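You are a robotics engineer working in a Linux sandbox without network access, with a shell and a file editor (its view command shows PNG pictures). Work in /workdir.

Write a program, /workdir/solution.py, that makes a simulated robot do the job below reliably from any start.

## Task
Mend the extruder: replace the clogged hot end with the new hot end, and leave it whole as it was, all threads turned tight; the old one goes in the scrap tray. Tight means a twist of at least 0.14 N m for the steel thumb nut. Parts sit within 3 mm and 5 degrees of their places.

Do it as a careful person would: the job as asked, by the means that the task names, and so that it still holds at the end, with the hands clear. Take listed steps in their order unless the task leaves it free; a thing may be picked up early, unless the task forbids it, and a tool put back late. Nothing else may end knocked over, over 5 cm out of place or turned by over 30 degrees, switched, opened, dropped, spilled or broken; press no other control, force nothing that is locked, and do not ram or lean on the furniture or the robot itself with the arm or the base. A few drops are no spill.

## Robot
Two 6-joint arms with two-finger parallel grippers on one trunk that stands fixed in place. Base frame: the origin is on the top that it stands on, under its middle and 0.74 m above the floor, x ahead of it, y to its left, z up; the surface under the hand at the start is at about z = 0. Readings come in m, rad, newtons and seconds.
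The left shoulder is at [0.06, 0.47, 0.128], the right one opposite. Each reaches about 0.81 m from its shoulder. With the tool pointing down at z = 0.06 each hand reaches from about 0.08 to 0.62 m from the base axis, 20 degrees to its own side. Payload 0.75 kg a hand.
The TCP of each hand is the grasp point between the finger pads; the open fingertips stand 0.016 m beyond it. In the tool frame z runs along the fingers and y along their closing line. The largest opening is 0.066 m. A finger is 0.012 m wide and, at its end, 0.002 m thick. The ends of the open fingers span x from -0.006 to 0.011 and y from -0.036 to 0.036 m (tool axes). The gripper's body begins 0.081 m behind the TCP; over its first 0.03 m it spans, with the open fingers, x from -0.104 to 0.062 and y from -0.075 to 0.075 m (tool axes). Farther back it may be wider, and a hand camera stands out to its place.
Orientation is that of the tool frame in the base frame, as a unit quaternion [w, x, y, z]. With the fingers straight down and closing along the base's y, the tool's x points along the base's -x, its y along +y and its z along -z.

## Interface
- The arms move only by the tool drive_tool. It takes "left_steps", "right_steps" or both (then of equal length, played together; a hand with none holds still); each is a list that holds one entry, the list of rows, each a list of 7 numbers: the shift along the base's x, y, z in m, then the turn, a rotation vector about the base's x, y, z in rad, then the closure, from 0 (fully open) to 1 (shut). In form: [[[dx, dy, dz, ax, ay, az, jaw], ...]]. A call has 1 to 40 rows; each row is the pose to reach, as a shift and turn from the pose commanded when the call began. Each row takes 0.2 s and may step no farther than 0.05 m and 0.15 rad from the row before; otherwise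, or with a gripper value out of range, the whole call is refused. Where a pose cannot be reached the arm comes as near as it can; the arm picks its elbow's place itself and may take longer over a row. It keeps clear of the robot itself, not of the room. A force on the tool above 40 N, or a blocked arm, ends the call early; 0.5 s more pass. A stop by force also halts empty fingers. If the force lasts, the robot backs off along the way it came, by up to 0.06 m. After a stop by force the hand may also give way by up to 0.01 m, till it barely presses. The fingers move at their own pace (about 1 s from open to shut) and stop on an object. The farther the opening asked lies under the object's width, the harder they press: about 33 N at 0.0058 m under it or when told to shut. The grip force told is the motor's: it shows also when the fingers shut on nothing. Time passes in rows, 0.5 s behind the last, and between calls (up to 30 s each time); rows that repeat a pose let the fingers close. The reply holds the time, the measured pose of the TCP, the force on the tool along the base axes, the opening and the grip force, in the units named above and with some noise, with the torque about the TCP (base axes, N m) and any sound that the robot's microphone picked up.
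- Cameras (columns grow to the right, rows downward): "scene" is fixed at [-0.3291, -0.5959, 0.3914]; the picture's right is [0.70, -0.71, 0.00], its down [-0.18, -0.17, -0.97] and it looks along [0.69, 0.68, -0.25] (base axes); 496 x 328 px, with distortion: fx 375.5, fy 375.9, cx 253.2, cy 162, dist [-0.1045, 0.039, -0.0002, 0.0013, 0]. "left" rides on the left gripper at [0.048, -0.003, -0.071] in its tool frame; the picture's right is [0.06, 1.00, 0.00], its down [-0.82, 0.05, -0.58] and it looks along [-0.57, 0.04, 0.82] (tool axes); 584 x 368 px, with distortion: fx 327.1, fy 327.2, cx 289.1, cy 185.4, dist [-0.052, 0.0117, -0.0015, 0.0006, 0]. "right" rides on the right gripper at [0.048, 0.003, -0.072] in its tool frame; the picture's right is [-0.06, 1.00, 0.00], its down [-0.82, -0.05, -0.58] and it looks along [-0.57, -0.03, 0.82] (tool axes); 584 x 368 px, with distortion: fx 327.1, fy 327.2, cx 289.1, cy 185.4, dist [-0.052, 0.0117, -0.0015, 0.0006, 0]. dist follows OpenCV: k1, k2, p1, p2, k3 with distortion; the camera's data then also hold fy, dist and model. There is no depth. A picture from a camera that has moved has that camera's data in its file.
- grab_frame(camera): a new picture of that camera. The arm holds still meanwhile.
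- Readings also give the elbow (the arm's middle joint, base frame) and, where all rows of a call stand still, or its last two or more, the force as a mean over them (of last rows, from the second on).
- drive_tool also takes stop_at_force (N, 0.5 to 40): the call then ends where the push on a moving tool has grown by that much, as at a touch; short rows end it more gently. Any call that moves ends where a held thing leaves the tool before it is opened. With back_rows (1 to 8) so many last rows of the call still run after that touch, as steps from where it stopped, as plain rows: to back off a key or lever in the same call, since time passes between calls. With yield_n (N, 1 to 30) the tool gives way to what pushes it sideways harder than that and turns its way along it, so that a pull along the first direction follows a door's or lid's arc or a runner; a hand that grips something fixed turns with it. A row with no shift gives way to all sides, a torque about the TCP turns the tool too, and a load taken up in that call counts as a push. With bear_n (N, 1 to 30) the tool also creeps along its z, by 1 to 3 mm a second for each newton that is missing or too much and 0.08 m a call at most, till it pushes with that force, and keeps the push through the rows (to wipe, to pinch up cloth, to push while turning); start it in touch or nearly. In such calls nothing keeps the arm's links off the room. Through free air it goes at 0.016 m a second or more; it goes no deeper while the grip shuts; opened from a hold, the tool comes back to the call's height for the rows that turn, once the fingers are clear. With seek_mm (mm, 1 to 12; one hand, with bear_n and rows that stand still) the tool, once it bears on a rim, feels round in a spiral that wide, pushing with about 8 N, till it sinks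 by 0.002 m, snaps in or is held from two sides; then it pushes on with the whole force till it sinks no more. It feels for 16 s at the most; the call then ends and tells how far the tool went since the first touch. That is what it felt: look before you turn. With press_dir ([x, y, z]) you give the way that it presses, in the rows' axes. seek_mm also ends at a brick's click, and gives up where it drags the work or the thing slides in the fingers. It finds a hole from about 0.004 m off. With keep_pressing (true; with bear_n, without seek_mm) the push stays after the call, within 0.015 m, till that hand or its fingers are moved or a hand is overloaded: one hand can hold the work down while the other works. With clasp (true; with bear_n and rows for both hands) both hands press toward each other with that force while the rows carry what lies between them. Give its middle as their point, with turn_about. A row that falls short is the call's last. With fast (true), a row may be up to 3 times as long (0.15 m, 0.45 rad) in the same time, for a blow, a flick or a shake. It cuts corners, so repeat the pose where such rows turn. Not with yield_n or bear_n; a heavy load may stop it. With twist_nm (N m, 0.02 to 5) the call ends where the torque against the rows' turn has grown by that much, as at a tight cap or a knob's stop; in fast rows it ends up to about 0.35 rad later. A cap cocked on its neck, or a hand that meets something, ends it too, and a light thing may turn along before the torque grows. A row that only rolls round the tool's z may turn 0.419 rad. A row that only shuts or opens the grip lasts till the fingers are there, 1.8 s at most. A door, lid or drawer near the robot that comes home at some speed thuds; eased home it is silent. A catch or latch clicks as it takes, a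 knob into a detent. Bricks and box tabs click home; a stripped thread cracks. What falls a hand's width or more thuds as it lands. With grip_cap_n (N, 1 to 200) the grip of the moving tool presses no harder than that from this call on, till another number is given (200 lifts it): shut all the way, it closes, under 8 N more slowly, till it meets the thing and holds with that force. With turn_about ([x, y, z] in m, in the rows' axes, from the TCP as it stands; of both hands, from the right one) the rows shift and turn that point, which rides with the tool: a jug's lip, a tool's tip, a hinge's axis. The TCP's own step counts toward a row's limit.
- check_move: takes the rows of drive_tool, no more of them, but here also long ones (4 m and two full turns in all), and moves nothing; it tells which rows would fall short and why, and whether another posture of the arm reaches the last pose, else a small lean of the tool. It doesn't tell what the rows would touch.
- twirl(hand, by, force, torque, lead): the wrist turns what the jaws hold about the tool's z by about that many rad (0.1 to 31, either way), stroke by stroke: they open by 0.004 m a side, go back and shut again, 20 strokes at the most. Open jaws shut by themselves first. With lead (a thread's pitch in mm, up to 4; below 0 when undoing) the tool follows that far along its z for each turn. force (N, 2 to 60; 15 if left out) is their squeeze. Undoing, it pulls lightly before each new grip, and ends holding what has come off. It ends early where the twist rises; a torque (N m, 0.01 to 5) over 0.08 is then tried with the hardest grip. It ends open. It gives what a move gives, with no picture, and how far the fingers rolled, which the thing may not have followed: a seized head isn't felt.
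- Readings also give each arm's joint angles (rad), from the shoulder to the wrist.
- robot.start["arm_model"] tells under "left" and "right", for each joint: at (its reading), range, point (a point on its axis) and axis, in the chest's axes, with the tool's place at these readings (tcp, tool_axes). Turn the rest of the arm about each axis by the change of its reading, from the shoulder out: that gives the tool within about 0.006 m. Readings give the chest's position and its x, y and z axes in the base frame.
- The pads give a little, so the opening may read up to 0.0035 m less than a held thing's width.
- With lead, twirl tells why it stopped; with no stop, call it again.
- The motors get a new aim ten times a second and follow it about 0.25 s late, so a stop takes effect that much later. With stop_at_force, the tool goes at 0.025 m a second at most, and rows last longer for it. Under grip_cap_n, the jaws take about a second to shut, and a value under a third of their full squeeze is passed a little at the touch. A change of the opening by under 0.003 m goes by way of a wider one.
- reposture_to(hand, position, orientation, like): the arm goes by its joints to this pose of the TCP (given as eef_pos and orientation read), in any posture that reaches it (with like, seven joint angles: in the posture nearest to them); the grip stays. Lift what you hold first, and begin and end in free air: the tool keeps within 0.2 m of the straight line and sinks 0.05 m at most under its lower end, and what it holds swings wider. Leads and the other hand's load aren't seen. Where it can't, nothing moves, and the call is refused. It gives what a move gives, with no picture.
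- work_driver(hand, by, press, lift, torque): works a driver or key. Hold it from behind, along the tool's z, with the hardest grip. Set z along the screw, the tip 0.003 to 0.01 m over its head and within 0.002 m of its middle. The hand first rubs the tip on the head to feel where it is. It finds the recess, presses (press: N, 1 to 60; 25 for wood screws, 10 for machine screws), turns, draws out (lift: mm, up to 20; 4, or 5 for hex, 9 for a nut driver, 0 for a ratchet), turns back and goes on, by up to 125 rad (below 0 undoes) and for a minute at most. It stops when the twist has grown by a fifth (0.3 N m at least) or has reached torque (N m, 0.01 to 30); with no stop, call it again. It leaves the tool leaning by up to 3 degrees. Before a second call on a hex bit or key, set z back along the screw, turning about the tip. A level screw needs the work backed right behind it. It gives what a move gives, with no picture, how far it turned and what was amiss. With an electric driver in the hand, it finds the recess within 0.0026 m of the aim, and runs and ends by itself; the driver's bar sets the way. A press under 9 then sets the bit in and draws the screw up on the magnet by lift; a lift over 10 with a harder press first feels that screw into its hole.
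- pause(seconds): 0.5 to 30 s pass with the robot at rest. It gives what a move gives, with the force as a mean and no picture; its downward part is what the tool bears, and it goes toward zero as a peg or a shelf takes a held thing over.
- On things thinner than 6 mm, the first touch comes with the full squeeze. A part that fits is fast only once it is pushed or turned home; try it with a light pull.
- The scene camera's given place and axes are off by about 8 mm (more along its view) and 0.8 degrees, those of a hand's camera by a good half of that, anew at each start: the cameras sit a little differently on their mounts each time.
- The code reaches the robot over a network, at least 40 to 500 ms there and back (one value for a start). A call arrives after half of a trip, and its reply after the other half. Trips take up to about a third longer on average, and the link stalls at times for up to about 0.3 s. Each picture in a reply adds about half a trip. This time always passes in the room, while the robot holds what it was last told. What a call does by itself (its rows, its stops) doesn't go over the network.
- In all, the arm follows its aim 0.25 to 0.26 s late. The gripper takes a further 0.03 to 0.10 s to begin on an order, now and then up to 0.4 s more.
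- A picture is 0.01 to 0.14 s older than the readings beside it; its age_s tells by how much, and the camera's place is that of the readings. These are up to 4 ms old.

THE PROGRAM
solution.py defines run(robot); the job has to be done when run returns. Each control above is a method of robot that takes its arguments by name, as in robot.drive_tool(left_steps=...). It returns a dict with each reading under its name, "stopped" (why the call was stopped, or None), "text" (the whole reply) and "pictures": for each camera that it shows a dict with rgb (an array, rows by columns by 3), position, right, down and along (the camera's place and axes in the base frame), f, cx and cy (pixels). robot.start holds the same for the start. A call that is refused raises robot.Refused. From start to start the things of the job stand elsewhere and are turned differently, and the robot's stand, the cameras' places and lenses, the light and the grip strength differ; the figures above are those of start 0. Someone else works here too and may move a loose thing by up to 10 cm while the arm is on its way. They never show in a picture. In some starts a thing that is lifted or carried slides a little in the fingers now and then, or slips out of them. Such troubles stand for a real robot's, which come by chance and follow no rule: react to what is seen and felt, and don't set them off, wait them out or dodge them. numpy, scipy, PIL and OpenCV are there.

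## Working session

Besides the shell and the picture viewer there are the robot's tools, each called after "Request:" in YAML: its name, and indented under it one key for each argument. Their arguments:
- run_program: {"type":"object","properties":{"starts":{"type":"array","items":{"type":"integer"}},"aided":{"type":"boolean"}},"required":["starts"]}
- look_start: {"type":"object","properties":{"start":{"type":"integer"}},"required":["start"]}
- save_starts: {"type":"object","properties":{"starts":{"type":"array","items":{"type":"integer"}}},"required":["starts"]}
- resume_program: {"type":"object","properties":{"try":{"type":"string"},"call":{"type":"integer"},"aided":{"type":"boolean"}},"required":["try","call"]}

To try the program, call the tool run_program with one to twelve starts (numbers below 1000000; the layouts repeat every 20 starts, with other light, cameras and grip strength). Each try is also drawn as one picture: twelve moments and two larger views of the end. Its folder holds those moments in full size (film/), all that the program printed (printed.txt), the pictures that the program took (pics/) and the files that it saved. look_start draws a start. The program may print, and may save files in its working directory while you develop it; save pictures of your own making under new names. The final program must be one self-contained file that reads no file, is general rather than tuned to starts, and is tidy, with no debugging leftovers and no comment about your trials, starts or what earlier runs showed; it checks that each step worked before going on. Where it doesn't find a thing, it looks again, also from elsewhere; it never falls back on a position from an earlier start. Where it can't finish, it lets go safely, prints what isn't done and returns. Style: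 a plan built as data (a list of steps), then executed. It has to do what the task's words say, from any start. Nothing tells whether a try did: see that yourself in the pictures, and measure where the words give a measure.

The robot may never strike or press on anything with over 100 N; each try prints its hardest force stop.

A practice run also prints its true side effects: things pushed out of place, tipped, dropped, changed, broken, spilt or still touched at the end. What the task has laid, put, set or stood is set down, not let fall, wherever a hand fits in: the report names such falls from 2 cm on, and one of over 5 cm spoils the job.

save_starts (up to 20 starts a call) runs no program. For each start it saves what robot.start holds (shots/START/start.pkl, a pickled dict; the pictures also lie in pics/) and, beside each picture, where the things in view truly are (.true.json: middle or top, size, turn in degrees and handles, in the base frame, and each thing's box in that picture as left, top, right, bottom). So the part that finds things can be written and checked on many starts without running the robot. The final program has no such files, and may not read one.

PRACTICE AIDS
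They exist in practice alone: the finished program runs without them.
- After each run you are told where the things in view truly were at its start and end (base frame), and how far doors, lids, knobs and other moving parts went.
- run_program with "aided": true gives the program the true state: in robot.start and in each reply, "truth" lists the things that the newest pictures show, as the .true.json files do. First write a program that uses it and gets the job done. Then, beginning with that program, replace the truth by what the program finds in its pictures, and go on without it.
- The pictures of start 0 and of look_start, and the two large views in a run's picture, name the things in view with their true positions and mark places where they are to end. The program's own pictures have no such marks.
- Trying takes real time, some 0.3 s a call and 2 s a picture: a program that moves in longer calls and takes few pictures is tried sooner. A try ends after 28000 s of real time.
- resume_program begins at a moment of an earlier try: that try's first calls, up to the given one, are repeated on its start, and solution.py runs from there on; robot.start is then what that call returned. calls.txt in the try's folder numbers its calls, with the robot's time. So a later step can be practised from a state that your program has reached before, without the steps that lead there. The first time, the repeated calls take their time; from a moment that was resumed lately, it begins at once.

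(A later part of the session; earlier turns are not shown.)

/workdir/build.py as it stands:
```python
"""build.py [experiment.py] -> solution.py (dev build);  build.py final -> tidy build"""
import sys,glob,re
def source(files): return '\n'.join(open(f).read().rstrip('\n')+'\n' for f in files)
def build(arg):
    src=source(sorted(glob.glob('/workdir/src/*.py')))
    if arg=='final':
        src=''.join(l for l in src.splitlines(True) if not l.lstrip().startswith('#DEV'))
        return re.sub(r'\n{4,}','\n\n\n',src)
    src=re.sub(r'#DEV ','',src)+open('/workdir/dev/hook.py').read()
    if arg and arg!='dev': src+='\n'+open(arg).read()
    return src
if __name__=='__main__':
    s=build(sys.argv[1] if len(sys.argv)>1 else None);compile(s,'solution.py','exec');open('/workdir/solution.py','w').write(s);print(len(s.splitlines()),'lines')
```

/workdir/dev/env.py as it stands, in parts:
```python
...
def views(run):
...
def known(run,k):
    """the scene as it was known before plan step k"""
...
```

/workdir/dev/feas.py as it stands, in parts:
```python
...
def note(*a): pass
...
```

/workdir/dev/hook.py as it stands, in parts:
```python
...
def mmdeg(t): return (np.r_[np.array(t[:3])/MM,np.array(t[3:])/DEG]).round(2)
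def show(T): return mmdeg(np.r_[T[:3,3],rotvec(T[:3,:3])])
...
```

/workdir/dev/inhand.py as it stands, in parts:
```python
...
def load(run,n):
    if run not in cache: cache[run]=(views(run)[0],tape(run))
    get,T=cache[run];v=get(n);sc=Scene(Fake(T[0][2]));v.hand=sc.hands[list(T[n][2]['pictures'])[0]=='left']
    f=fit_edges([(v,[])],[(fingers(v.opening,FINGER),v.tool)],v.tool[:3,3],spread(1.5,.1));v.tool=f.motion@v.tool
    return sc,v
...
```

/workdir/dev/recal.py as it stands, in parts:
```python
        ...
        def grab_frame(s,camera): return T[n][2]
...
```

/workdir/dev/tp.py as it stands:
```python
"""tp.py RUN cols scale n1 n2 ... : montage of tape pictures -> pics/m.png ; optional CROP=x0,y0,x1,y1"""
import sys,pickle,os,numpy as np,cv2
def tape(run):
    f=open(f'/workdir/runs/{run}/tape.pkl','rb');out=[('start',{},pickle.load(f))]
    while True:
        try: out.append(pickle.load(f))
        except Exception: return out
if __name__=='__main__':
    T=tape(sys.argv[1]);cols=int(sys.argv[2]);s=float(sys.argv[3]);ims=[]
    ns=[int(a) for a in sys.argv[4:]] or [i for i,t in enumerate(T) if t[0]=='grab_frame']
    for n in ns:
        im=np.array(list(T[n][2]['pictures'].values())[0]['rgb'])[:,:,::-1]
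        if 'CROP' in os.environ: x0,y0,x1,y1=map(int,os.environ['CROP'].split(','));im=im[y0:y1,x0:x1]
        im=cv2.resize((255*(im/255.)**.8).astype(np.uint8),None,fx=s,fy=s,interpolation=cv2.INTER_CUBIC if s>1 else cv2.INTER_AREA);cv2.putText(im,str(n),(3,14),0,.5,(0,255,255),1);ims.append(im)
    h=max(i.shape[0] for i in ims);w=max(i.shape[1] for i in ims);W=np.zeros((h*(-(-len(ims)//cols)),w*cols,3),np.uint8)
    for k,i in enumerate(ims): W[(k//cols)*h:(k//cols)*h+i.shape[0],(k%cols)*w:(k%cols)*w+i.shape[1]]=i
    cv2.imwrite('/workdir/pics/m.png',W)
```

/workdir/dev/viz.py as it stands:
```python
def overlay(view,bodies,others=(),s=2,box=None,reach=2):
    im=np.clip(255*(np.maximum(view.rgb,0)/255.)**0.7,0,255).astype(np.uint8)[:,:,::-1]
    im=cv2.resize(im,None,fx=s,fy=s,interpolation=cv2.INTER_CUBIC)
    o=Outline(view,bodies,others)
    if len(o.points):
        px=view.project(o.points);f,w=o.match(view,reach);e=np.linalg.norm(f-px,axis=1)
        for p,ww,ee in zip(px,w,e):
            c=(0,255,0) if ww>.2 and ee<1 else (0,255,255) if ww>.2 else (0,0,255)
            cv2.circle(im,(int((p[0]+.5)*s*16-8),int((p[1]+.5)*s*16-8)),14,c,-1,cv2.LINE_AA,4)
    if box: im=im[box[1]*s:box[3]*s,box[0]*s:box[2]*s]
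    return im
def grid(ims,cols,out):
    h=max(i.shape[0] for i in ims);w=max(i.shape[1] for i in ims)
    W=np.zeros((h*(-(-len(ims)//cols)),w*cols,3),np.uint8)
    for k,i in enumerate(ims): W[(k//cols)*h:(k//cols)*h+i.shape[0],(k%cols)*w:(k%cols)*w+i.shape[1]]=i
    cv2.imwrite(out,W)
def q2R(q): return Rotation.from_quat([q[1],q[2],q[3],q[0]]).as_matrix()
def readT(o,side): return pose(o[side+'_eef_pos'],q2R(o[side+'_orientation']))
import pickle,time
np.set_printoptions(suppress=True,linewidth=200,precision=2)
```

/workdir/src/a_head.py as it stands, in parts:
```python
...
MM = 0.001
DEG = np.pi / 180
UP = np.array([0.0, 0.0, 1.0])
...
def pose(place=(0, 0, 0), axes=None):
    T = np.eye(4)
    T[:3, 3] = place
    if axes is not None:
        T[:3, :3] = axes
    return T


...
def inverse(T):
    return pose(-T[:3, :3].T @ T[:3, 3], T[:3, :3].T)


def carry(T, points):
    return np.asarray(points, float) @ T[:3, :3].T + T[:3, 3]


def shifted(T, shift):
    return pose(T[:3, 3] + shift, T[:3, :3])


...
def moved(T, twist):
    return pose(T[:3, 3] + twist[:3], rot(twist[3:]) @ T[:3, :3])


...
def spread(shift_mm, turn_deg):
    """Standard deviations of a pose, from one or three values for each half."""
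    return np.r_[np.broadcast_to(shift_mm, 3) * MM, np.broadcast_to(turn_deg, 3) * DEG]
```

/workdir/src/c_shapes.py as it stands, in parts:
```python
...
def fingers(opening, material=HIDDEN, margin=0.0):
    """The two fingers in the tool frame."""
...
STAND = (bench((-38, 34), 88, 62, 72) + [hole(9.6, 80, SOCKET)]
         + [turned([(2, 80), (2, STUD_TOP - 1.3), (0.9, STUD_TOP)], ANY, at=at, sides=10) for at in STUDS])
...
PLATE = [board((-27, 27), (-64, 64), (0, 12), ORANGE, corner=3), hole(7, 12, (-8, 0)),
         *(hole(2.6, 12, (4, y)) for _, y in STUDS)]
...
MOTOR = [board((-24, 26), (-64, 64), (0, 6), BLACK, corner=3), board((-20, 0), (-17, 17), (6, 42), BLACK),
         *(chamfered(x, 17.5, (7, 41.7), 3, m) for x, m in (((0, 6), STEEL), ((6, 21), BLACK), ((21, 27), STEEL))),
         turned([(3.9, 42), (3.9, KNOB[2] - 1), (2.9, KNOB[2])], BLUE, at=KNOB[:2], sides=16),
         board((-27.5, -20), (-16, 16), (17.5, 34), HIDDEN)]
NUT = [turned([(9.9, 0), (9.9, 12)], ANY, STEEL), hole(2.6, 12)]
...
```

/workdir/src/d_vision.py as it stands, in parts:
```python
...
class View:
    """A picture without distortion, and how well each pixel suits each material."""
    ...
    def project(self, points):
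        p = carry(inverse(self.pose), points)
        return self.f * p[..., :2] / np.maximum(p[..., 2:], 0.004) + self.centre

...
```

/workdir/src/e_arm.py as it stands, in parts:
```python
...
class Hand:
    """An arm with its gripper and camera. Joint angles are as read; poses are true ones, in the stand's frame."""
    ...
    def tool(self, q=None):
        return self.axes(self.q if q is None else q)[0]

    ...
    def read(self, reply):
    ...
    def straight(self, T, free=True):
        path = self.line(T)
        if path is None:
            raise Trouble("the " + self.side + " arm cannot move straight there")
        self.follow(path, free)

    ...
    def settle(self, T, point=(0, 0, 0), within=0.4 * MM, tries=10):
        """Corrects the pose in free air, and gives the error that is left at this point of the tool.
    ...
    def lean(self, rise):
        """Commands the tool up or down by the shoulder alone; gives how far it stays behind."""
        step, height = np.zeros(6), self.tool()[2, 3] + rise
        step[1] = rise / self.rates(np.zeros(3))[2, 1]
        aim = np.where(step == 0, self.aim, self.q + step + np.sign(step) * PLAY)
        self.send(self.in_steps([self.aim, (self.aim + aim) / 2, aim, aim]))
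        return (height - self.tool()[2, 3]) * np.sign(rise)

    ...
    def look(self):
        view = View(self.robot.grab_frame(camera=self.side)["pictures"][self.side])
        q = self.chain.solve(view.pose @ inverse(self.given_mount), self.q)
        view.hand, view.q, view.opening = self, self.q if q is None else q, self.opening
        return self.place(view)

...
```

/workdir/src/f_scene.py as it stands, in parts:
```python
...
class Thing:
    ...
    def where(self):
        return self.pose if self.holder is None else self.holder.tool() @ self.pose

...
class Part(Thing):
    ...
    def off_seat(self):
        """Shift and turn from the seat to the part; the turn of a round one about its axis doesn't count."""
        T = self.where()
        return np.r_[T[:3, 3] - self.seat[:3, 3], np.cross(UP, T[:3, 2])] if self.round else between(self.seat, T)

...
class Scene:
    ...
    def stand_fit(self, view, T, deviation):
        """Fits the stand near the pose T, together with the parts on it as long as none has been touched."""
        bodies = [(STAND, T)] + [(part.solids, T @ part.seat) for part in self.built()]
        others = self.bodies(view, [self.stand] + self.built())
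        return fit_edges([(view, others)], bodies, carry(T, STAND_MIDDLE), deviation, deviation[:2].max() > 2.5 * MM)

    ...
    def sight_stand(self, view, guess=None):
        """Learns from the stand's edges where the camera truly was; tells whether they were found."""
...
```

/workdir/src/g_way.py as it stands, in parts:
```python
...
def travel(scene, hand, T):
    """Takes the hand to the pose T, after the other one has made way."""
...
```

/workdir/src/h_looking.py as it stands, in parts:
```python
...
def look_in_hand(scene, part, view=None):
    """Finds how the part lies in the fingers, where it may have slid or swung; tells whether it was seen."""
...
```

```bash
cd /workdir && cat > dev/t1.py <<'EOF'
exec(open('dev/env.py').read())
run='030_start46'
get,ns=views(run)
sc=known(run,12)
ims=[]
for n in (474,558,692):
    v=get(n)
    P=sc.parts
    bodies=[(STAND,np.eye(4)),(PLATE,P['clamp plate'].seat)]+([(MOTOR,P['motor unit'].seat)] if n>540 else [])
    ims.append(overlay(v,bodies,[(fingers(v.opening,margin=1.5),v.tool)],s=2))
grid(ims,1,'pics/m.png')
EOF
OMP_NUM_THREADS=1 python dev/t1.py
```

```text
(no output)
```

View /workdir/pics/m.png

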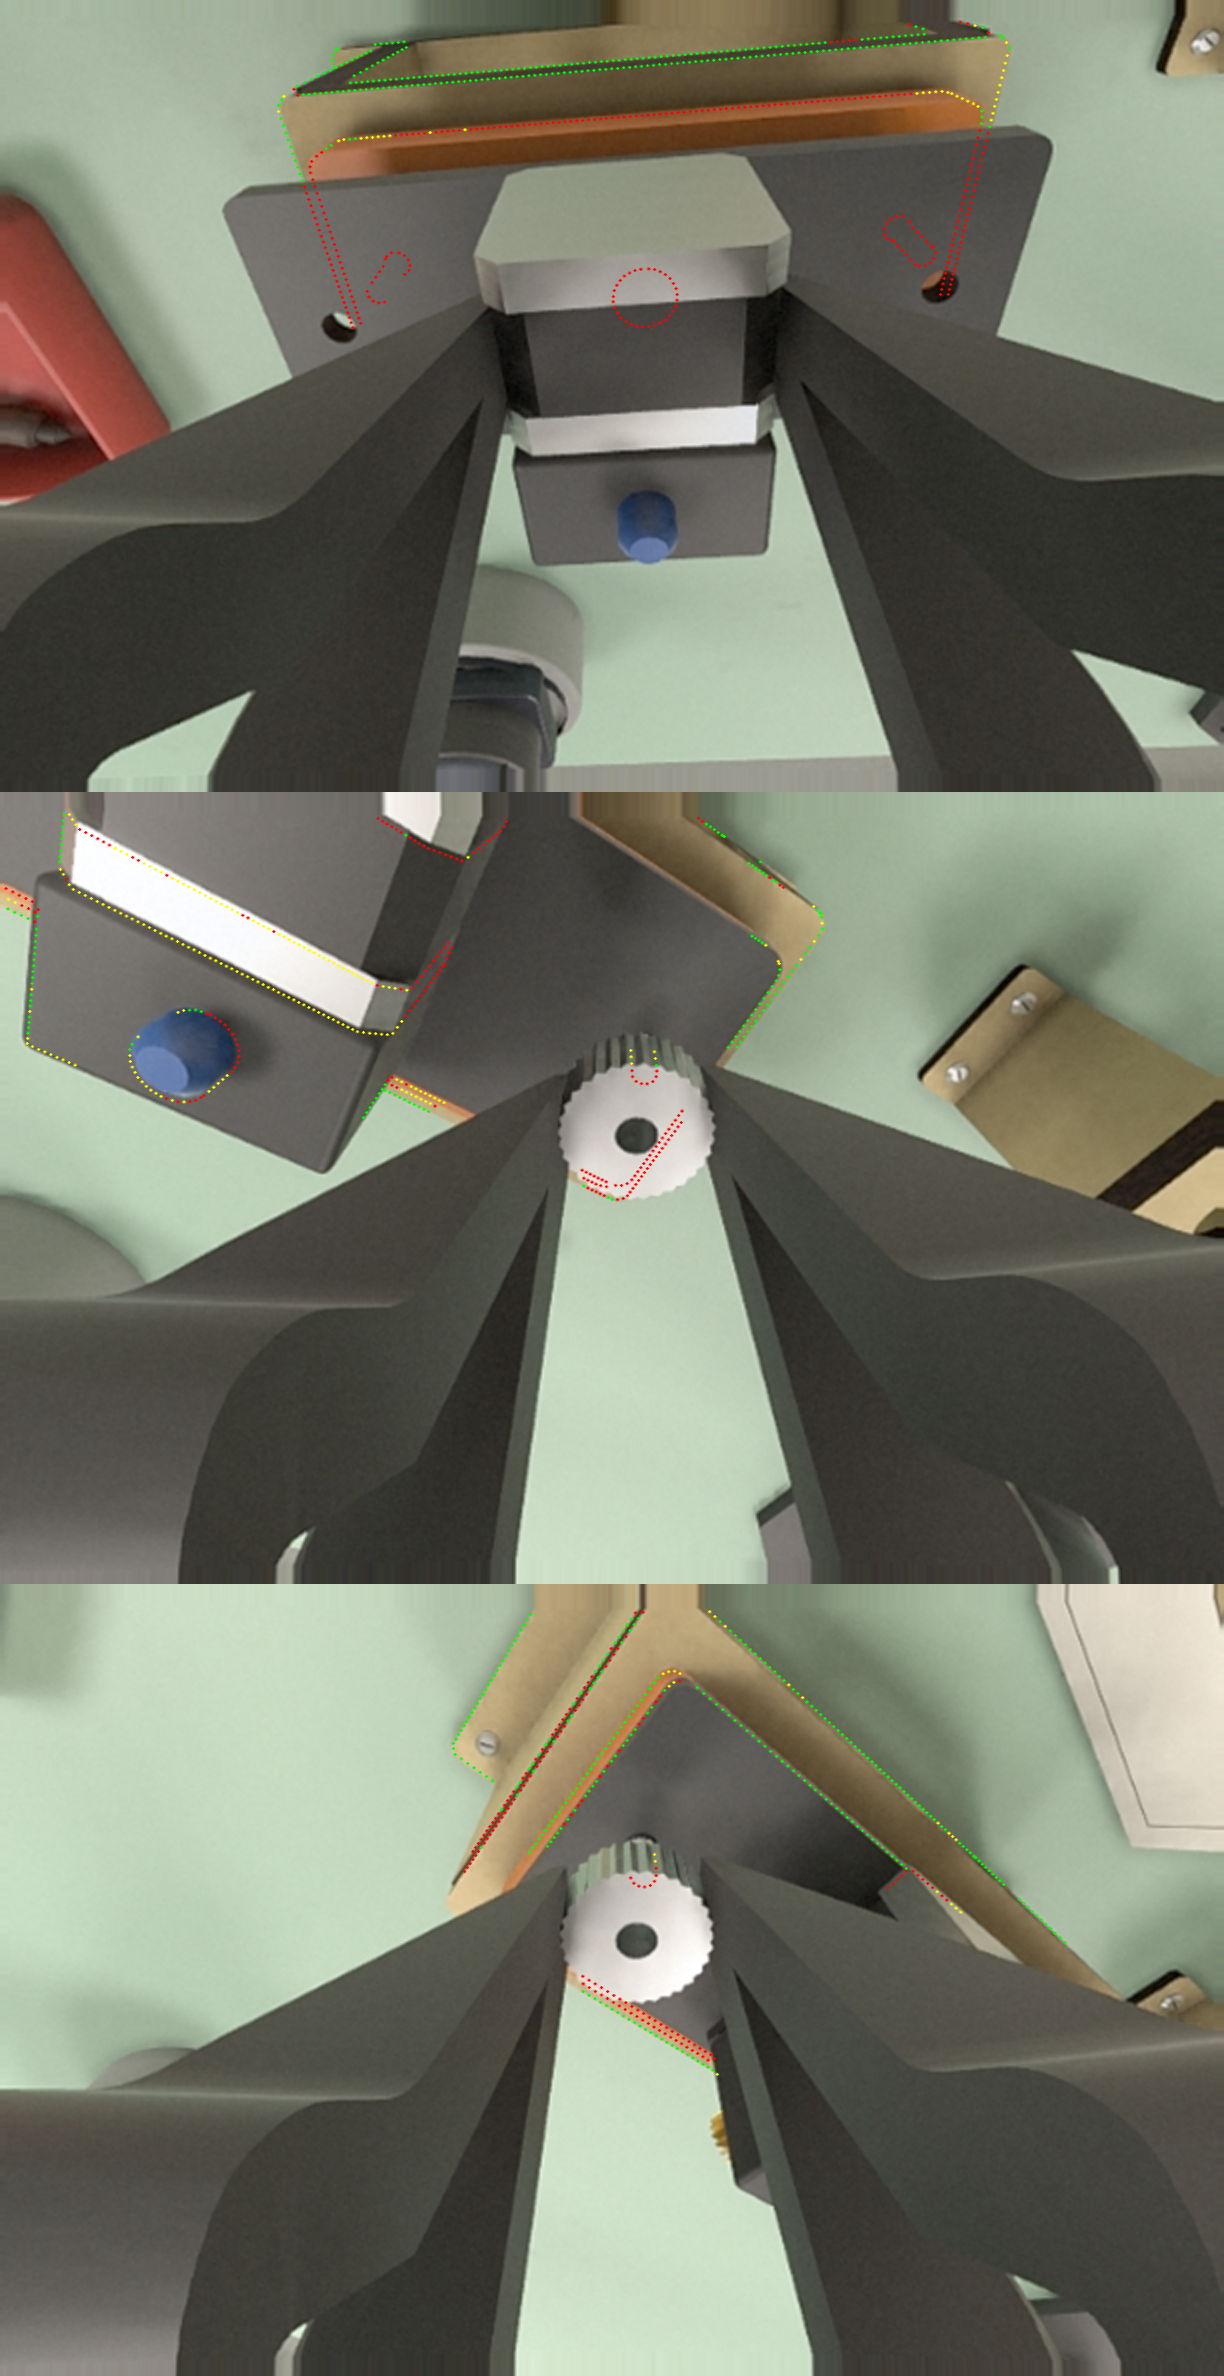

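```bash
cd /workdir && cat dev/res.py; ls shots | head -3; cat $(ls shots/*/pics/*right.true.json | head -1) | head -c 1500; ls runs/030_start46 | head -30
```

```text
"""res.py RUN STEP [extra.py]: solution.py that carries on from plan step STEP of that run (use resume_program with the printed call)"""
import sys,pickle,zlib,base64,numpy as np
sys.path.insert(0,'/workdir');sys.path.insert(0,'/workdir/dev')
from build import build
run,step=sys.argv[1],int(sys.argv[2])
import os
start=pickle.load(open(f'/workdir/runs/{os.environ.get("FIRST",run)}/tape.pkl','rb'))
for p in start['pictures'].values(): p['rgb']=np.zeros_like(np.asarray(p['rgb']))
K=pickle.load(open(f'/workdir/runs/{run}/known{step:02d}.pkl','rb'))
blob=base64.b64encode(zlib.compress(pickle.dumps((start,K),4))).decode()
src=build('dev')+f'''
import zlib,base64
_start,_K=_pk.loads(zlib.decompress(base64.b64decode("{blob}")))
_init=Scene.__init__
def _resumed(sc,robot):
    robot.start=_start;robot.n=_K['n'];_init(sc,robot);K=_K;c=sc.calibration
    c.state,c.covariance,sc.room,sc.untouched=K['state'],K['cov'],K['room'],K['untouched']
    mean,info=c.state.copy(),np.linalg.inv(c.covariance)
    class Prior(np.ndarray):
        def __matmul__(s,x): return np.asarray(s)@(x-mean)
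    c.prior=info.view(Prior);c.prior.__class__.copy=lambda s: np.array(s)
    for i,(name,P,found,box) in enumerate(K['things']):
        if i>=len(sc.things): sc.things.append(Thing(name,leaflet(box[:,1]/MM),P))
        sc.things[i].pose,sc.things[i].found=P,found
    for h,(q,aim,sag,cl,pk,op) in zip(sc.hands,K['hands']): h.q,h.aim,h.sag,h.closure,h.parked,h.opening=q,aim,sag,cl,pk,op
Scene.__init__=_resumed
PLAN=PLAN[{step}:]
'''
if len(sys.argv)>3: src+=open(sys.argv[3]).read()
compile(src,'s','exec');open('/workdir/solution.py','w').write(src);print('resume',run,'at call',K['n'])
0
1
10
{"time_s": 0.0, "things": [{"name": "new hot end", "centre": [0.186, -0.222, 0.011], "size": [0.028, 0.028, 0.079], "yaw": 174.0, "tilt": 83, "foot_top_z": [-0.009, 0.032]}, {"name": "clamp plate", "centre": [0.298, -0.09, 0.086], "size": [0.128, 0.054, 0.012], "yaw": -90.0, "tilt": 0, "foot_top_z": [0.08, 0.092], "box": [365, 10, 545, 87]}, {"name": "motor unit", "centre": [0.3, -0.09, 0.117], "size": [0.128, 0.054, 0.05], "yaw": -90.0, "tilt": 0, "foot_top_z": [0.092, 0.142], "box": [367, 19, 547, 110]}, {"name": "steel thumb nut", "centre": [0.302, -0.038, 0.104], "size": [0.02, 0.02, 0.012], "yaw": -90.0, "tilt": 0, "foot_top_z": [0.098, 0.11], "box": [507, 47, 542, 77]}, {"name": "steel thumb nut", "centre": [0.302, -0.142, 0.104], "size": [0.02, 0.02, 0.012], "yaw": -90.0, "tilt": 0, "foot_top_z": [0.098, 0.11], "box": [375, 49, 406, 79]}, {"name": "clogged hot end", "centre": [0.29, -0.09, 0.06], "size": [0.028, 0.028, 0.079], "yaw": -90.0, "tilt": 0, "foot_top_z": [0.02, 0.099]}, {"name": "scrap tray", "centre": [0.255, 0.145, 0.018], "size": [0.15, 0.11, 0.035], "yaw": -72.0, "tilt": 0, "foot_top_z": [0.0, 0.035], "box": [576, -5, 588, 62]}, {"name": "extruder leaflet", "centre":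 [0.529, 0.034, 0.133], "size": [0.42, 0.193, 0.265], "yaw": -88.0, "tilt": 0, "foot_top_z": [0.0, 0.265], "box": [323, 141, 588, 379]}]}calls.txt
film
film.png
known00.pkl
known01.pkl
known02.pkl
known03.pkl
known04.pkl
known05.pkl
known06.pkl
known07.pkl
known08.pkl
known09.pkl
known10.pkl
known11.pkl
known12.pkl
known13.pkl
known14.pkl
log.txt
pics
printed.txt
solution.py
tape.pkl
views.pkl
```

```bash
cd /workdir && cat > dev/x_scan.py <<'EOF'
CAUTION=(1,)
PLAN=PLAN[:1]
_last={}
_look=Hand.look
def _truth(hand,name):
    o=hand.robot.grab_frame(camera=hand.side)
    t=o['truth']; t=t['things'] if isinstance(t,dict) else t
    return [(x['name'],x['centre'],x['tilt']) for x in t if name in x['name'] or 'motor' in x['name']]
def enter(scene, part, seat, depth):
    hand, entry = part.holder, part.box[0, 2] * UP
    def over(height, shift=(0, 0)):
        return shifted(seat, np.r_[shift, 0] * MM + (part.rise + height) * UP) @ inverse(part.pose)
    def look_again():
        view = hand.look(); scene.sight_stand(view); look_in_hand(scene, part, view)
    travel(scene, hand, over(16 * MM))
    look_again()
    hand.settle(over(8 * MM), carry(part.pose, entry), 1.5 * MM)
    for shift in [(0,0),(0,-.5),(0,-1),(0,-1.5),(0,-2),(0,-2.5),(0,-3),(.6,-1.5),(1.2,-1.5),(-.6,-1.5),(-1.2,-1.5),(-1.8,-1.5),(0,0),(0,.5)]:
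        look_again()
        hand.settle(over(3 * MM, shift), carry(part.pose, entry), 0.3 * MM)
        a=mmdeg(part.off_seat());ta=_truth(hand,'nut')
        hand.lean(seat[2, 3] + part.rise - depth - part.where()[2, 3])
        b=mmdeg(part.off_seat());tb=_truth(hand,'nut')
        keep=part.pose.copy();view=hand.look();look_in_hand(scene,part,view);c=mmdeg(part.off_seat());part.pose=keep
        fit=scene.stand_fit(view,np.eye(4),spread(2,1))
        note('SCAN',shift,'\n   before',a,ta,'\n   after',b,tb,'\n   seen',c,mmdeg(fit.twist),fit.count)
        hand.lean(depth+4*MM)
        hand.straight(over(7 * MM))
    raise SystemExit
def get_clear(scene): pass
def give_up(scene): pass
EOF
sed -i 's/raise SystemExit/raise Trouble("done")/' dev/x_scan.py; python dev/res.py 030_start46 12 dev/x_scan.py
```

```text
resume 030_start46 at call 532
```

Request:
resume_program:
  try: "030_start46"
  call: 532
  aided: true

```text
start 46: the program ran to its end; ended at 1450 s after 245 calls; force stops 0; side effects: ex nut1 is still touched; picture: runs/031_start46/film.png
truly, at the start (base frame, m): new hot end middle [0.121, 0.001, 0.011], turned 78.0 degrees; clamp plate middle [0.248, -0.09, 0.086], turned -90.0 degrees; motor unit middle [0.25, -0.09, 0.117], turned -90.0 degrees; steel thumb nut middle [0.252, -0.038, 0.104], turned -90.0 degrees; steel thumb nut middle [0.252, -0.142, 0.104], turned -90.0 degrees; scrap top [0.195, 0.189, 0.004], turned -89.0 degrees; extruder leaflet middle [0.441, -0.156, 0.133], turned -99.0 degrees; scrap tray middle [0.195, 0.189, 0.018], turned -89.0 degrees
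truly, at the end (base frame, m): clamp plate middle [0.249, -0.09, 0.086], turned -90.0 degrees; motor unit middle [0.251, -0.09, 0.117], turned -90.0 degrees; steel thumb nut middle [0.13, -0.166, 0.006], turned -157.0 degrees; steel thumb nut middle [0.253, -0.142, 0.122], turned -41.0 degrees; clogged hot end middle [0.172, 0.183, 0.015], turned 114.0 degrees; scrap top [0.195, 0.187, 0.004], turned -89.0 degrees; extruder leaflet middle [0.459, -0.005, 0.133], turned -104.0 degrees; scrap tray middle [0.195, 0.187, 0.018], turned -89.0 degrees
trouble 777 put_on_nut done
Stopped, because done. Not done: screw on the right nut.
```

```bash
cd /workdir && grep -A3 "^SCAN" runs/031_start46/log.txt | grep -v "^--" | cut -c1-220
```

```text
SCAN (0, 0) 
   before [ 0.   -0.   12.57  0.28 -0.16  0.  ] [('motor unit', [0.251, -0.09, 0.117], 0), ('steel thumb nut', [0.13, -0.166, 0.006], 0), ('steel thumb nut', [0.253, -0.14, 0.118], 2)] 
   after [ 0.37 -0.1   6.59 -0.54  0.18  0.  ] [('motor unit', [0.251, -0.09, 0.117], 0), ('steel thumb nut', [0.13, -0.166, 0.006], 0), ('steel thumb nut', [0.253, -0.14, 0.112], 1)] 
   seen [ 0.21 -0.19  6.6  -0.99  0.74  0.  ] [ 0.24 -0.31  0.17 -0.06 -0.02  0.01] 78
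SCAN (0, -0.5) 
   before [ 0.17 -0.59 12.7   0.08  0.2  -0.  ] [('motor unit', [0.251, -0.09, 0.117], 0), ('steel thumb nut', [0.13, -0.166, 0.006], 0), ('steel thumb nut', [0.253, -0.14, 0.118], 2)] 
   after [-0.16 -0.88  6.63 -0.74  0.55  0.  ] [('motor unit', [0.251, -0.09, 0.117], 0), ('steel thumb nut', [0.13, -0.166, 0.006], 0), ('steel thumb nut', [0.253, -0.14, 0.112], 1)] 
   seen [-0.3  -1.    6.45 -1.1   0.96  0.  ] [-0.05 -0.31  0.19  0.01  0.13 -0.04] 79
SCAN (0, -1) 
   before [-0.36 -1.74 12.37  0.03  0.15 -0.  ] [('motor unit', [0.251, -0.09, 0.117], 0), ('steel thumb nut', [0.13, -0.166, 0.006], 0), ('steel thumb nut', [0.253, -0.141, 0.118], 2)] 
   after [-1.13 -2.47  3.22 -1.4   0.91  0.  ] [('motor unit', [0.251, -0.09, 0.117], 0), ('steel thumb nut', [0.13, -0.166, 0.006], 0), ('steel thumb nut', [0.252, -0.142, 0.109], 0)] 
   seen [-1.24 -2.51  3.28 -1.62  1.5   0.  ] [ 0.23 -0.56 -0.15  0.16  0.43 -0.13] 73
SCAN (0, -1.5) 
   before [ 0.64 -0.98 12.37  0.01 -0.14  0.  ] [('motor unit', [0.251, -0.09, 0.117], 0), ('steel thumb nut', [0.13, -0.166, 0.006], 0), ('steel thumb nut', [0.253, -0.142, 0.118], 2)] 
   after [-1.29 -2.65  2.97 -1.49  0.84  0.  ] [('motor unit', [0.251, -0.09, 0.117], 0), ('steel thumb nut', [0.13, -0.166, 0.006], 0), ('steel thumb nut', [0.252, -0.142, 0.109], 0)] 
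   seen [-1.26 -2.64  3.1  -1.55  1.1   0.  ] [ 0.08 -0.09  0.12 -0.01  0.03 -0.01] 95
SCAN (0, -2) 
   before [ 0.02 -2.09 12.88  0.1   0.24 -0.  ] [('motor unit', [0.251, -0.09, 0.117], 0), ('steel thumb nut', [0.13, -0.166, 0.006], 0), ('steel thumb nut', [0.253, -0.142, 0.119], 2)] 
   after [-1.29 -2.63  3.1  -1.37  1.1   0.  ] [('motor unit', [0.251, -0.09, 0.117], 0), ('steel thumb nut', [0.13, -0.166, 0.006], 0), ('steel thumb nut', [0.252, -0.142, 0.109], 0)] 
   seen [-1.28 -2.67  3.19 -1.42  1.39  0.  ] [-0.2  -0.08  0.31 -0.11  0.09  0.02] 95
SCAN (0, -2.5) 
   before [-0.26 -2.12 10.72 -0.09  0.56  0.  ] [('motor unit', [0.251, -0.09, 0.117], 0), ('steel thumb nut', [0.13, -0.166, 0.006], 0), ('steel thumb nut', [0.253, -0.142, 0.117], 2)] 
   after [-1.33 -2.63  3.16 -1.16  1.31  0.  ] [('motor unit', [0.251, -0.09, 0.117], 0), ('steel thumb nut', [0.13, -0.166, 0.006], 0), ('steel thumb nut', [0.252, -0.142, 0.109], 0)] 
   seen [-1.21 -2.62  3.15 -1.36  1.67  0.  ] [-0.09 -0.26  0.15 -0.07  0.04 -0.01] 96
SCAN (0, -3) 
   before [ 0.19 -3.05 12.78 -0.19  0.23  0.  ] [('motor unit', [0.251, -0.09, 0.117], 0), ('steel thumb nut', [0.13, -0.166, 0.006], 0), ('steel thumb nut', [0.253, -0.143, 0.118], 2)] 
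   after [-0.99 -2.47  2.92 -1.37  0.94  0.  ] [('motor unit', [0.251, -0.09, 0.117], 0), ('steel thumb nut', [0.13, -0.166, 0.006], 0), ('steel thumb nut', [0.252, -0.142, 0.109], 0)] 
   seen [-0.97 -2.43  3.13 -1.51  1.52  0.  ] [-0.   -0.17 -0.03 -0.08 -0.01  0.02] 95
SCAN (0.6, -1.5) 
   before [ 0.12 -1.56 12.54 -0.09 -0.23  0.  ] [('motor unit', [0.251, -0.09, 0.117], 0), ('steel thumb nut', [0.13, -0.166, 0.006], 0), ('steel thumb nut', [0.253, -0.141, 0.118], 2)] 
   after [-1.13 -2.71  3.12 -1.49  0.78  0.  ] [('motor unit', [0.251, -0.09, 0.117], 0), ('steel thumb nut', [0.13, -0.166, 0.006], 0), ('steel thumb nut', [0.252, -0.142, 0.109], 0)] 
   seen [-1.17 -2.7   3.43 -1.67  1.36  0.  ] [ 0.15 -0.11 -0.21 -0.15  0.06  0.01] 97
SCAN (1.2, -1.5) 
   before [ 0.75 -1.71 12.43  0.23  0.03 -0.  ] [('motor unit', [0.251, -0.09, 0.117], 0), ('steel thumb nut', [0.13, -0.166, 0.006], 0), ('steel thumb nut', [0.254, -0.141, 0.118], 2)] 
   after [ 1.21 -1.19  6.04 -0.6   0.38  0.  ] [('motor unit', [0.251, -0.09, 0.117], 0), ('steel thumb nut', [0.13, -0.166, 0.006], 0), ('steel thumb nut', [0.254, -0.141, 0.112], 0)] 
   seen [ 1.17 -1.27  6.54 -1.38  1.41  0.  ] [-0.07 -0.15  0.23 -0.04  0.01 -0.04] 98
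SCAN (-0.6, -1.5) 
   before [-0.95 -0.97 13.42  0.14  0.46 -0.  ] [('motor unit', [0.251, -0.09, 0.117], 0), ('steel thumb nut', [0.13, -0.166, 0.006], 0), ('steel thumb nut', [0.252, -0.141, 0.119], 2)] 
   after [-0.98 -2.43  3.04 -1.39  1.2   0.  ] [('motor unit', [0.251, -0.09, 0.117], 0), ('steel thumb nut', [0.13, -0.166, 0.006], 0), ('steel thumb nut', [0.252, -0.142, 0.109], 0)] 
   seen [-1.05 -2.6   3.25 -1.62  1.64  0.  ] [-0.16 -0.21  0.12 -0.05  0.01  0.01] 97
SCAN (-1.2, -1.5) 
   before [-0.96 -1.43 12.72 -0.16  0.05  0.  ] [('motor unit', [0.251, -0.09, 0.117], 0), ('steel thumb nut', [0.13, -0.166, 0.006], 0), ('steel thumb nut', [0.252, -0.141, 0.118], 2)] 
   after [-0.82 -2.42  3.02 -1.48  0.85  0.  ] [('motor unit', [0.251, -0.09, 0.117], 0), ('steel thumb nut', [0.13, -0.166, 0.006], 0), ('steel thumb nut', [0.252, -0.142, 0.109], 0)] 
   seen [-0.75 -2.42  3.38 -1.74  1.23  0.  ] [ 0.13 -0.15 -0.02 -0.11 -0.   -0.01] 98
SCAN (-1.8, -1.5) 
   before [-1.84 -1.77 12.55 -0.07  0.12  0.  ] [('motor unit', [0.251, -0.09, 0.117], 0), ('steel thumb nut', [0.13, -0.166, 0.006], 0), ('steel thumb nut', [0.251, -0.142, 0.118], 2)] 
   after [-0.85 -2.57  3.19 -1.22  0.73  0.  ] [('motor unit', [0.251, -0.09, 0.117], 0), ('steel thumb nut', [0.13, -0.166, 0.006], 0), ('steel thumb nut', [0.252, -0.142, 0.109], 0)] 
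   seen [-0.73 -2.54  3.45 -1.41  1.13  0.  ] [ 0.15 -0.15  0.03 -0.05 -0.    0.01] 100
SCAN (0, 0) 
   before [-0.3   0.49 12.67 -0.08 -0.22  0.  ] [('motor unit', [0.251, -0.09, 0.117], 0), ('steel thumb nut', [0.13, -0.166, 0.006], 0), ('steel thumb nut', [0.253, -0.139, 0.118], 2)] 
   after [-0.2   0.55  6.49 -0.88  0.02  0.  ] [('motor unit', [0.251, -0.09, 0.117], 0), ('steel thumb nut', [0.13, -0.166, 0.006], 0), ('steel thumb nut', [0.252, -0.139, 0.112], 1)] 
   seen [-0.24  0.52  6.54 -1.1   0.34  0.  ] [ 0.17 -0.05  0.1  -0.07 -0.03  0.01] 103
SCAN (0, 0.5) 
   before [-0.38  0.36 12.62 -0.06 -0.03  0.  ] [('motor unit', [0.251, -0.09, 0.117], 0), ('steel thumb nut', [0.13, -0.166, 0.006], 0), ('steel thumb nut', [0.252, -0.14, 0.118], 2)] 
   after [-0.57  0.44  6.37 -0.95  0.53  0.  ] [('motor unit', [0.251, -0.09, 0.117], 0), ('steel thumb nut', [0.13, -0.166, 0.006], 0), ('steel thumb nut', [0.252, -0.14, 0.112], 1)] 
   seen [-0.55  0.38  6.46 -1.07  0.72  0.  ] [-0.13 -0.06 -0.07 -0.   -0.06  0.01] 100
```

```bash
cd /workdir && grep -E "pic|^in hand|^match|^stand|best grip" runs/031_start46/log.txt | cut -c1-170 | head -32; grep -E "^fingers" runs/030_start46/log.txt | cut -c1-150
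```

```text
best grip right nut right [-139.33  -14.34   17.75 -108.16  143.06    0.81] 16
 #534 pic right
match right nut 534 [-0.16  0.27 -0.55 -0.45  0.17 -0.26] sd [0.21 0.46 0.91 1.57 1.66 3.27] share 1.00 68 alike 0.71
 #555 pic right
match right nut 555 [ 0.51  0.5   0.31 -0.04  0.05  0.06] sd [0.85 0.2  1.21 1.53 2.11 1.91] share 0.90 56 alike 0.62
match right nut 555 [-0.27  0.38  1.14  0.02  3.34  0.14] sd [0.84 0.23 1.17 1.75 2.45 1.95] share 0.80 49 alike 0.65
match right nut 555 [ 1.42  0.47 -0.85 -0.1  -4.16 -0.1 ] sd [0.79 0.19 1.16 1.46 1.87 1.88] share 0.89 56 alike 0.62
in hand right nut [ 1.98 -0.08  2.49  0.25  0.71 -0.26]
 #558 pic right
stand right [ 0.02 -0.27  0.27 -0.04  0.02 -0.02] sd [0.39 0.38 0.72 0.57 0.7  0.33] 0.98 62
match right nut 558 [-0.2   0.05  0.31  0.21 -1.01 -0.04] sd [0.45 0.18 0.71 1.35 1.22 1.89] share 0.80 70 alike 0.89
match right nut 558 [-0.78  0.14  0.92 -0.14  3.55 -0.03] sd [0.36 0.16 0.65 1.21 1.03 1.9 ] share 0.90 75 alike 0.88
match right nut 558 [ 0.9   0.04 -1.12  0.02 -4.6   0.07] sd [0.59 0.19 0.89 1.47 1.44 1.9 ] share 0.72 66 alike 0.90
in hand right nut [ 1.66 -0.05  2.83  0.46 -0.3  -0.3 ]
 #561 pic right
stand right [ 0.1  -0.25  0.12  0.03  0.04 -0.04] sd [0.41 0.23 0.66 0.47 0.23 0.27] 0.99 68
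match right nut 561 [-0.11  0.02  0.17 -0.03 -0.41  0.04] sd [0.61 0.18 0.91 1.39 1.62 1.9 ] share 0.76 64 alike 0.88
match right nut 561 [-0.73  0.05  0.75 -0.12  3.9   0.02] sd [0.48 0.2  0.78 1.51 1.37 1.91] share 0.77 63 alike 0.87
match right nut 561 [ 0.91  0.03 -1.21  0.04 -4.09  0.08] sd [0.86 0.2  1.26 1.53 2.04 1.9 ] share 0.66 57 alike 0.90
in hand right nut [ 1.5  -0.02  3.01  0.43 -0.71 -0.25]
 #568 pic right
 #570 pic right
 #571 pic right
match right nut 571 [-0.09 -0.02 -0.02 -0.06 -0.71  0.08] sd [0.67 0.18 0.98 1.43 1.84 1.89] share 0.73 62 alike 0.98
match right nut 571 [-0.76  0.02  0.76 -0.    3.7   0.09] sd [0.5  0.19 0.77 1.56 1.47 1.9 ] share 0.74 61 alike 0.97
match right nut 571 [ 0.88 -0.05 -1.27  0.02 -4.35  0.04] sd [0.83 0.18 1.21 1.47 2.07 1.89] share 0.68 61 alike 0.98
in hand right nut [ 1.32 -0.03  3.    0.37 -1.42 -0.17]
 #574 pic right
stand right [-0.22 -0.3   0.1  -0.   -0.01 -0.03] sd [0.45 0.34 0.6  0.56 0.67 0.32] 1.0 59
match right nut 574 [-0.09 -0.04 -0.04 -0.14 -0.59  0.11] sd [0.6  0.19 0.92 1.43 1.58 1.91] share 0.74 59 alike 0.92
match right nut 574 [-0.74 -0.12  0.62  0.09  3.48  0.08] sd [0.48 0.21 0.84 1.62 1.39 1.93] share 0.72 56 alike 0.88
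match right nut 574 [ 0.9   0.02 -1.23 -0.08 -4.14  0.11] sd [0.86 0.21 1.28 1.63 2.14 1.91] share 0.64 54 alike 0.93
fingers right [-0.86  4.79  4.59  0.29  0.01  0.46] 0.93 338
fingers right [-0.01  0.    0.03  0.06  0.01  0.1 ] 0.98 357
fingers right [-0.    0.01  0.01  0.03  0.03  0.05] 0.98 356
fingers right [-0.   -0.01  0.02 -0.02  0.03  0.05] 0.92 335
fingers right [-0.02  0.01  0.04 -0.    0.06  0.07] 0.95 346
fingers right [-0.01  0.01  0.03 -0.08  0.14  0.04] 0.99 361
fingers right [-0.02 -0.01  0.01 -0.15  0.09  0.04] 0.95 348
fingers right [-0.01 -0.    0.03  0.02  0.19  0.03] 0.9 330
fingers right [-0.    0.01  0.01  0.11  0.13  0.1 ] 0.95 345
fingers right [ 0.02  0.02  0.01  0.2  -0.05  0.01] 0.98 359
fingers right [-0.   -0.    0.01 -0.02  0.16  0.11] 0.89 324
fingers right [-0.01 -0.01  0.02  0.15  0.12  0.02] 0.91 332
fingers left [ 5.92 -1.43 -2.25 -0.28  0.36  0.2 ] 0.93 303
fingers left [ 0.02 -0.   -0.01 -0.04  0.09  0.03] 0.95 310
fingers left [ 0.01 -0.01 -0.04  0.05  0.07  0.  ] 0.83 270
fingers left [-0.02 -0.   -0.02  0.02  0.05  0.04] 0.91 298
fingers left [-0.    0.02 -0.01  0.01 -0.    0.01] 0.88 289
```

```bash
cd /workdir && cat > dev/t1.py <<'EOF'
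exec(open('dev/env.py').read())
run='030_start46'
get,ns=views(run)
sc=known(run,12)
print(sc.calibration.state[15:30]*np.r_[np.full(6,1/DEG),np.full(3,1e3),np.full(3,1/DEG),np.full(3,1e3)])
v=get(558);P=sc.parts;nut=P['right nut']
g=inverse(nut.grips[0].pose)
held=moved(g,np.array([0.99*MM,-0.07*MM,-0.23*MM,-0.13*DEG,-0.31*DEG,0.37*DEG]))
print('tool',show(v.tool),'cam',show(v.pose),'x axis',v.tool[:3,0])
T=v.tool@held
c=v.project(carry(T,[0,0,.006])).astype(int)
box=(c[0]-70,c[1]-70,c[0]+70,c[1]+70)
a=overlay(v,[(NUT,T)],[(fingers(v.opening,margin=1.5),v.tool)],s=5,box=box)
b=overlay(v,[(fingers(v.opening,FINGER),v.tool)],[],s=5,box=box)
grid([a,b],2,'pics/m.png')
EOF
OMP_NUM_THREADS=1 python dev/t1.py
```

```text
[ 0.47  0.06 -0.07 -2.01 -0.72 -0.59 -0.96 -4.3   4.59  0.06  0.09  0.44 -0.24  0.7   0.15]
tool [  -0.56  -51.38  135.29 -171.63  -52.69   -0.53] cam [ 37.04 -25.37 203.21 128.83 -73.84 -23.43] x axis [0.83 0.56 0.01]
```

View /workdir/pics/m.png

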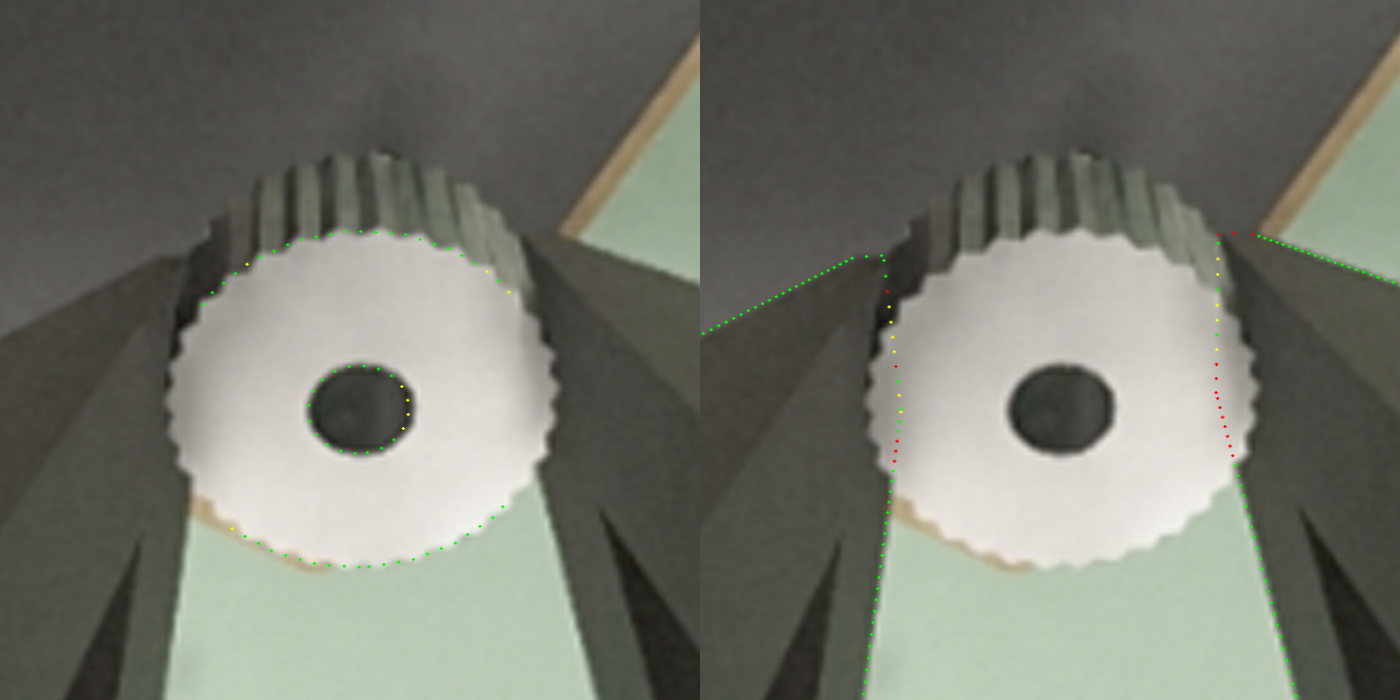

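```bash
cd /workdir && grep -E "pic|^SCAN" runs/031_start46/log.txt | sed -n 10,32p | tr '\n' ' '; cat > dev/t1.py <<'EOF'
exec(open('dev/env.py').read())
import pickle
run='031_start46'
T=tape(run)
f=open(f'runs/{run}/views.pkl','rb');D={}
while True:
    try: n,side,P,tool,op=pickle.load(f)
    except Exception: break
    D[n]=(side,P,tool,op)
print(sorted(D), len(T))
def get(n):
    side,P,tool,op=D[n];v=View(T[n-532][2]['pictures'][side]);v.pose=P;v.tool=tool;v.opening=op;v.n=n;return v
sc=known('030_start46',12);P=sc.parts
import sys
n=sorted(D)[int(sys.argv[1])];v=get(n);print(n,show(v.tool))
bodies=[(STAND,np.eye(4)),(PLATE,P['clamp plate'].seat),(MOTOR,P['motor unit'].seat),(NUT,shifted(P['right nut'].seat,[0,0,.005]))]
a=overlay(v,bodies,[(fingers(v.opening,margin=1.5),v.tool)],s=4,box=(60,0,470,260))
grid([a],1,'pics/m.png')
EOF
OMP_NUM_THREADS=1 python dev/t1.py 11
```

```text
 #584 pic right  #586 pic right  #587 pic right SCAN (0, -0.5)   #590 pic right  #601 pic right  #603 pic right  #604 pic right SCAN (0, -1)   #607 pic right  #618 pic right  #620 pic right  #621 pic right SCAN (0, -1.5)   #624 pic right  #627 pic right  #629 pic right  #630 pic right SCAN (0, -2)   #633 pic right  #644 pic right  #646 pic right  #647 pic right [534, 555, 558, 561, 571, 574, 587, 590, 604, 607, 621, 624, 630, 633, 647, 650, 661, 664, 678, 681, 695, 698, 712, 715, 728, 731, 741, 744, 758, 761, 775] 246
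624 [  -3.11  -54.4   135.41 -171.17  -53.55   -3.26]
```

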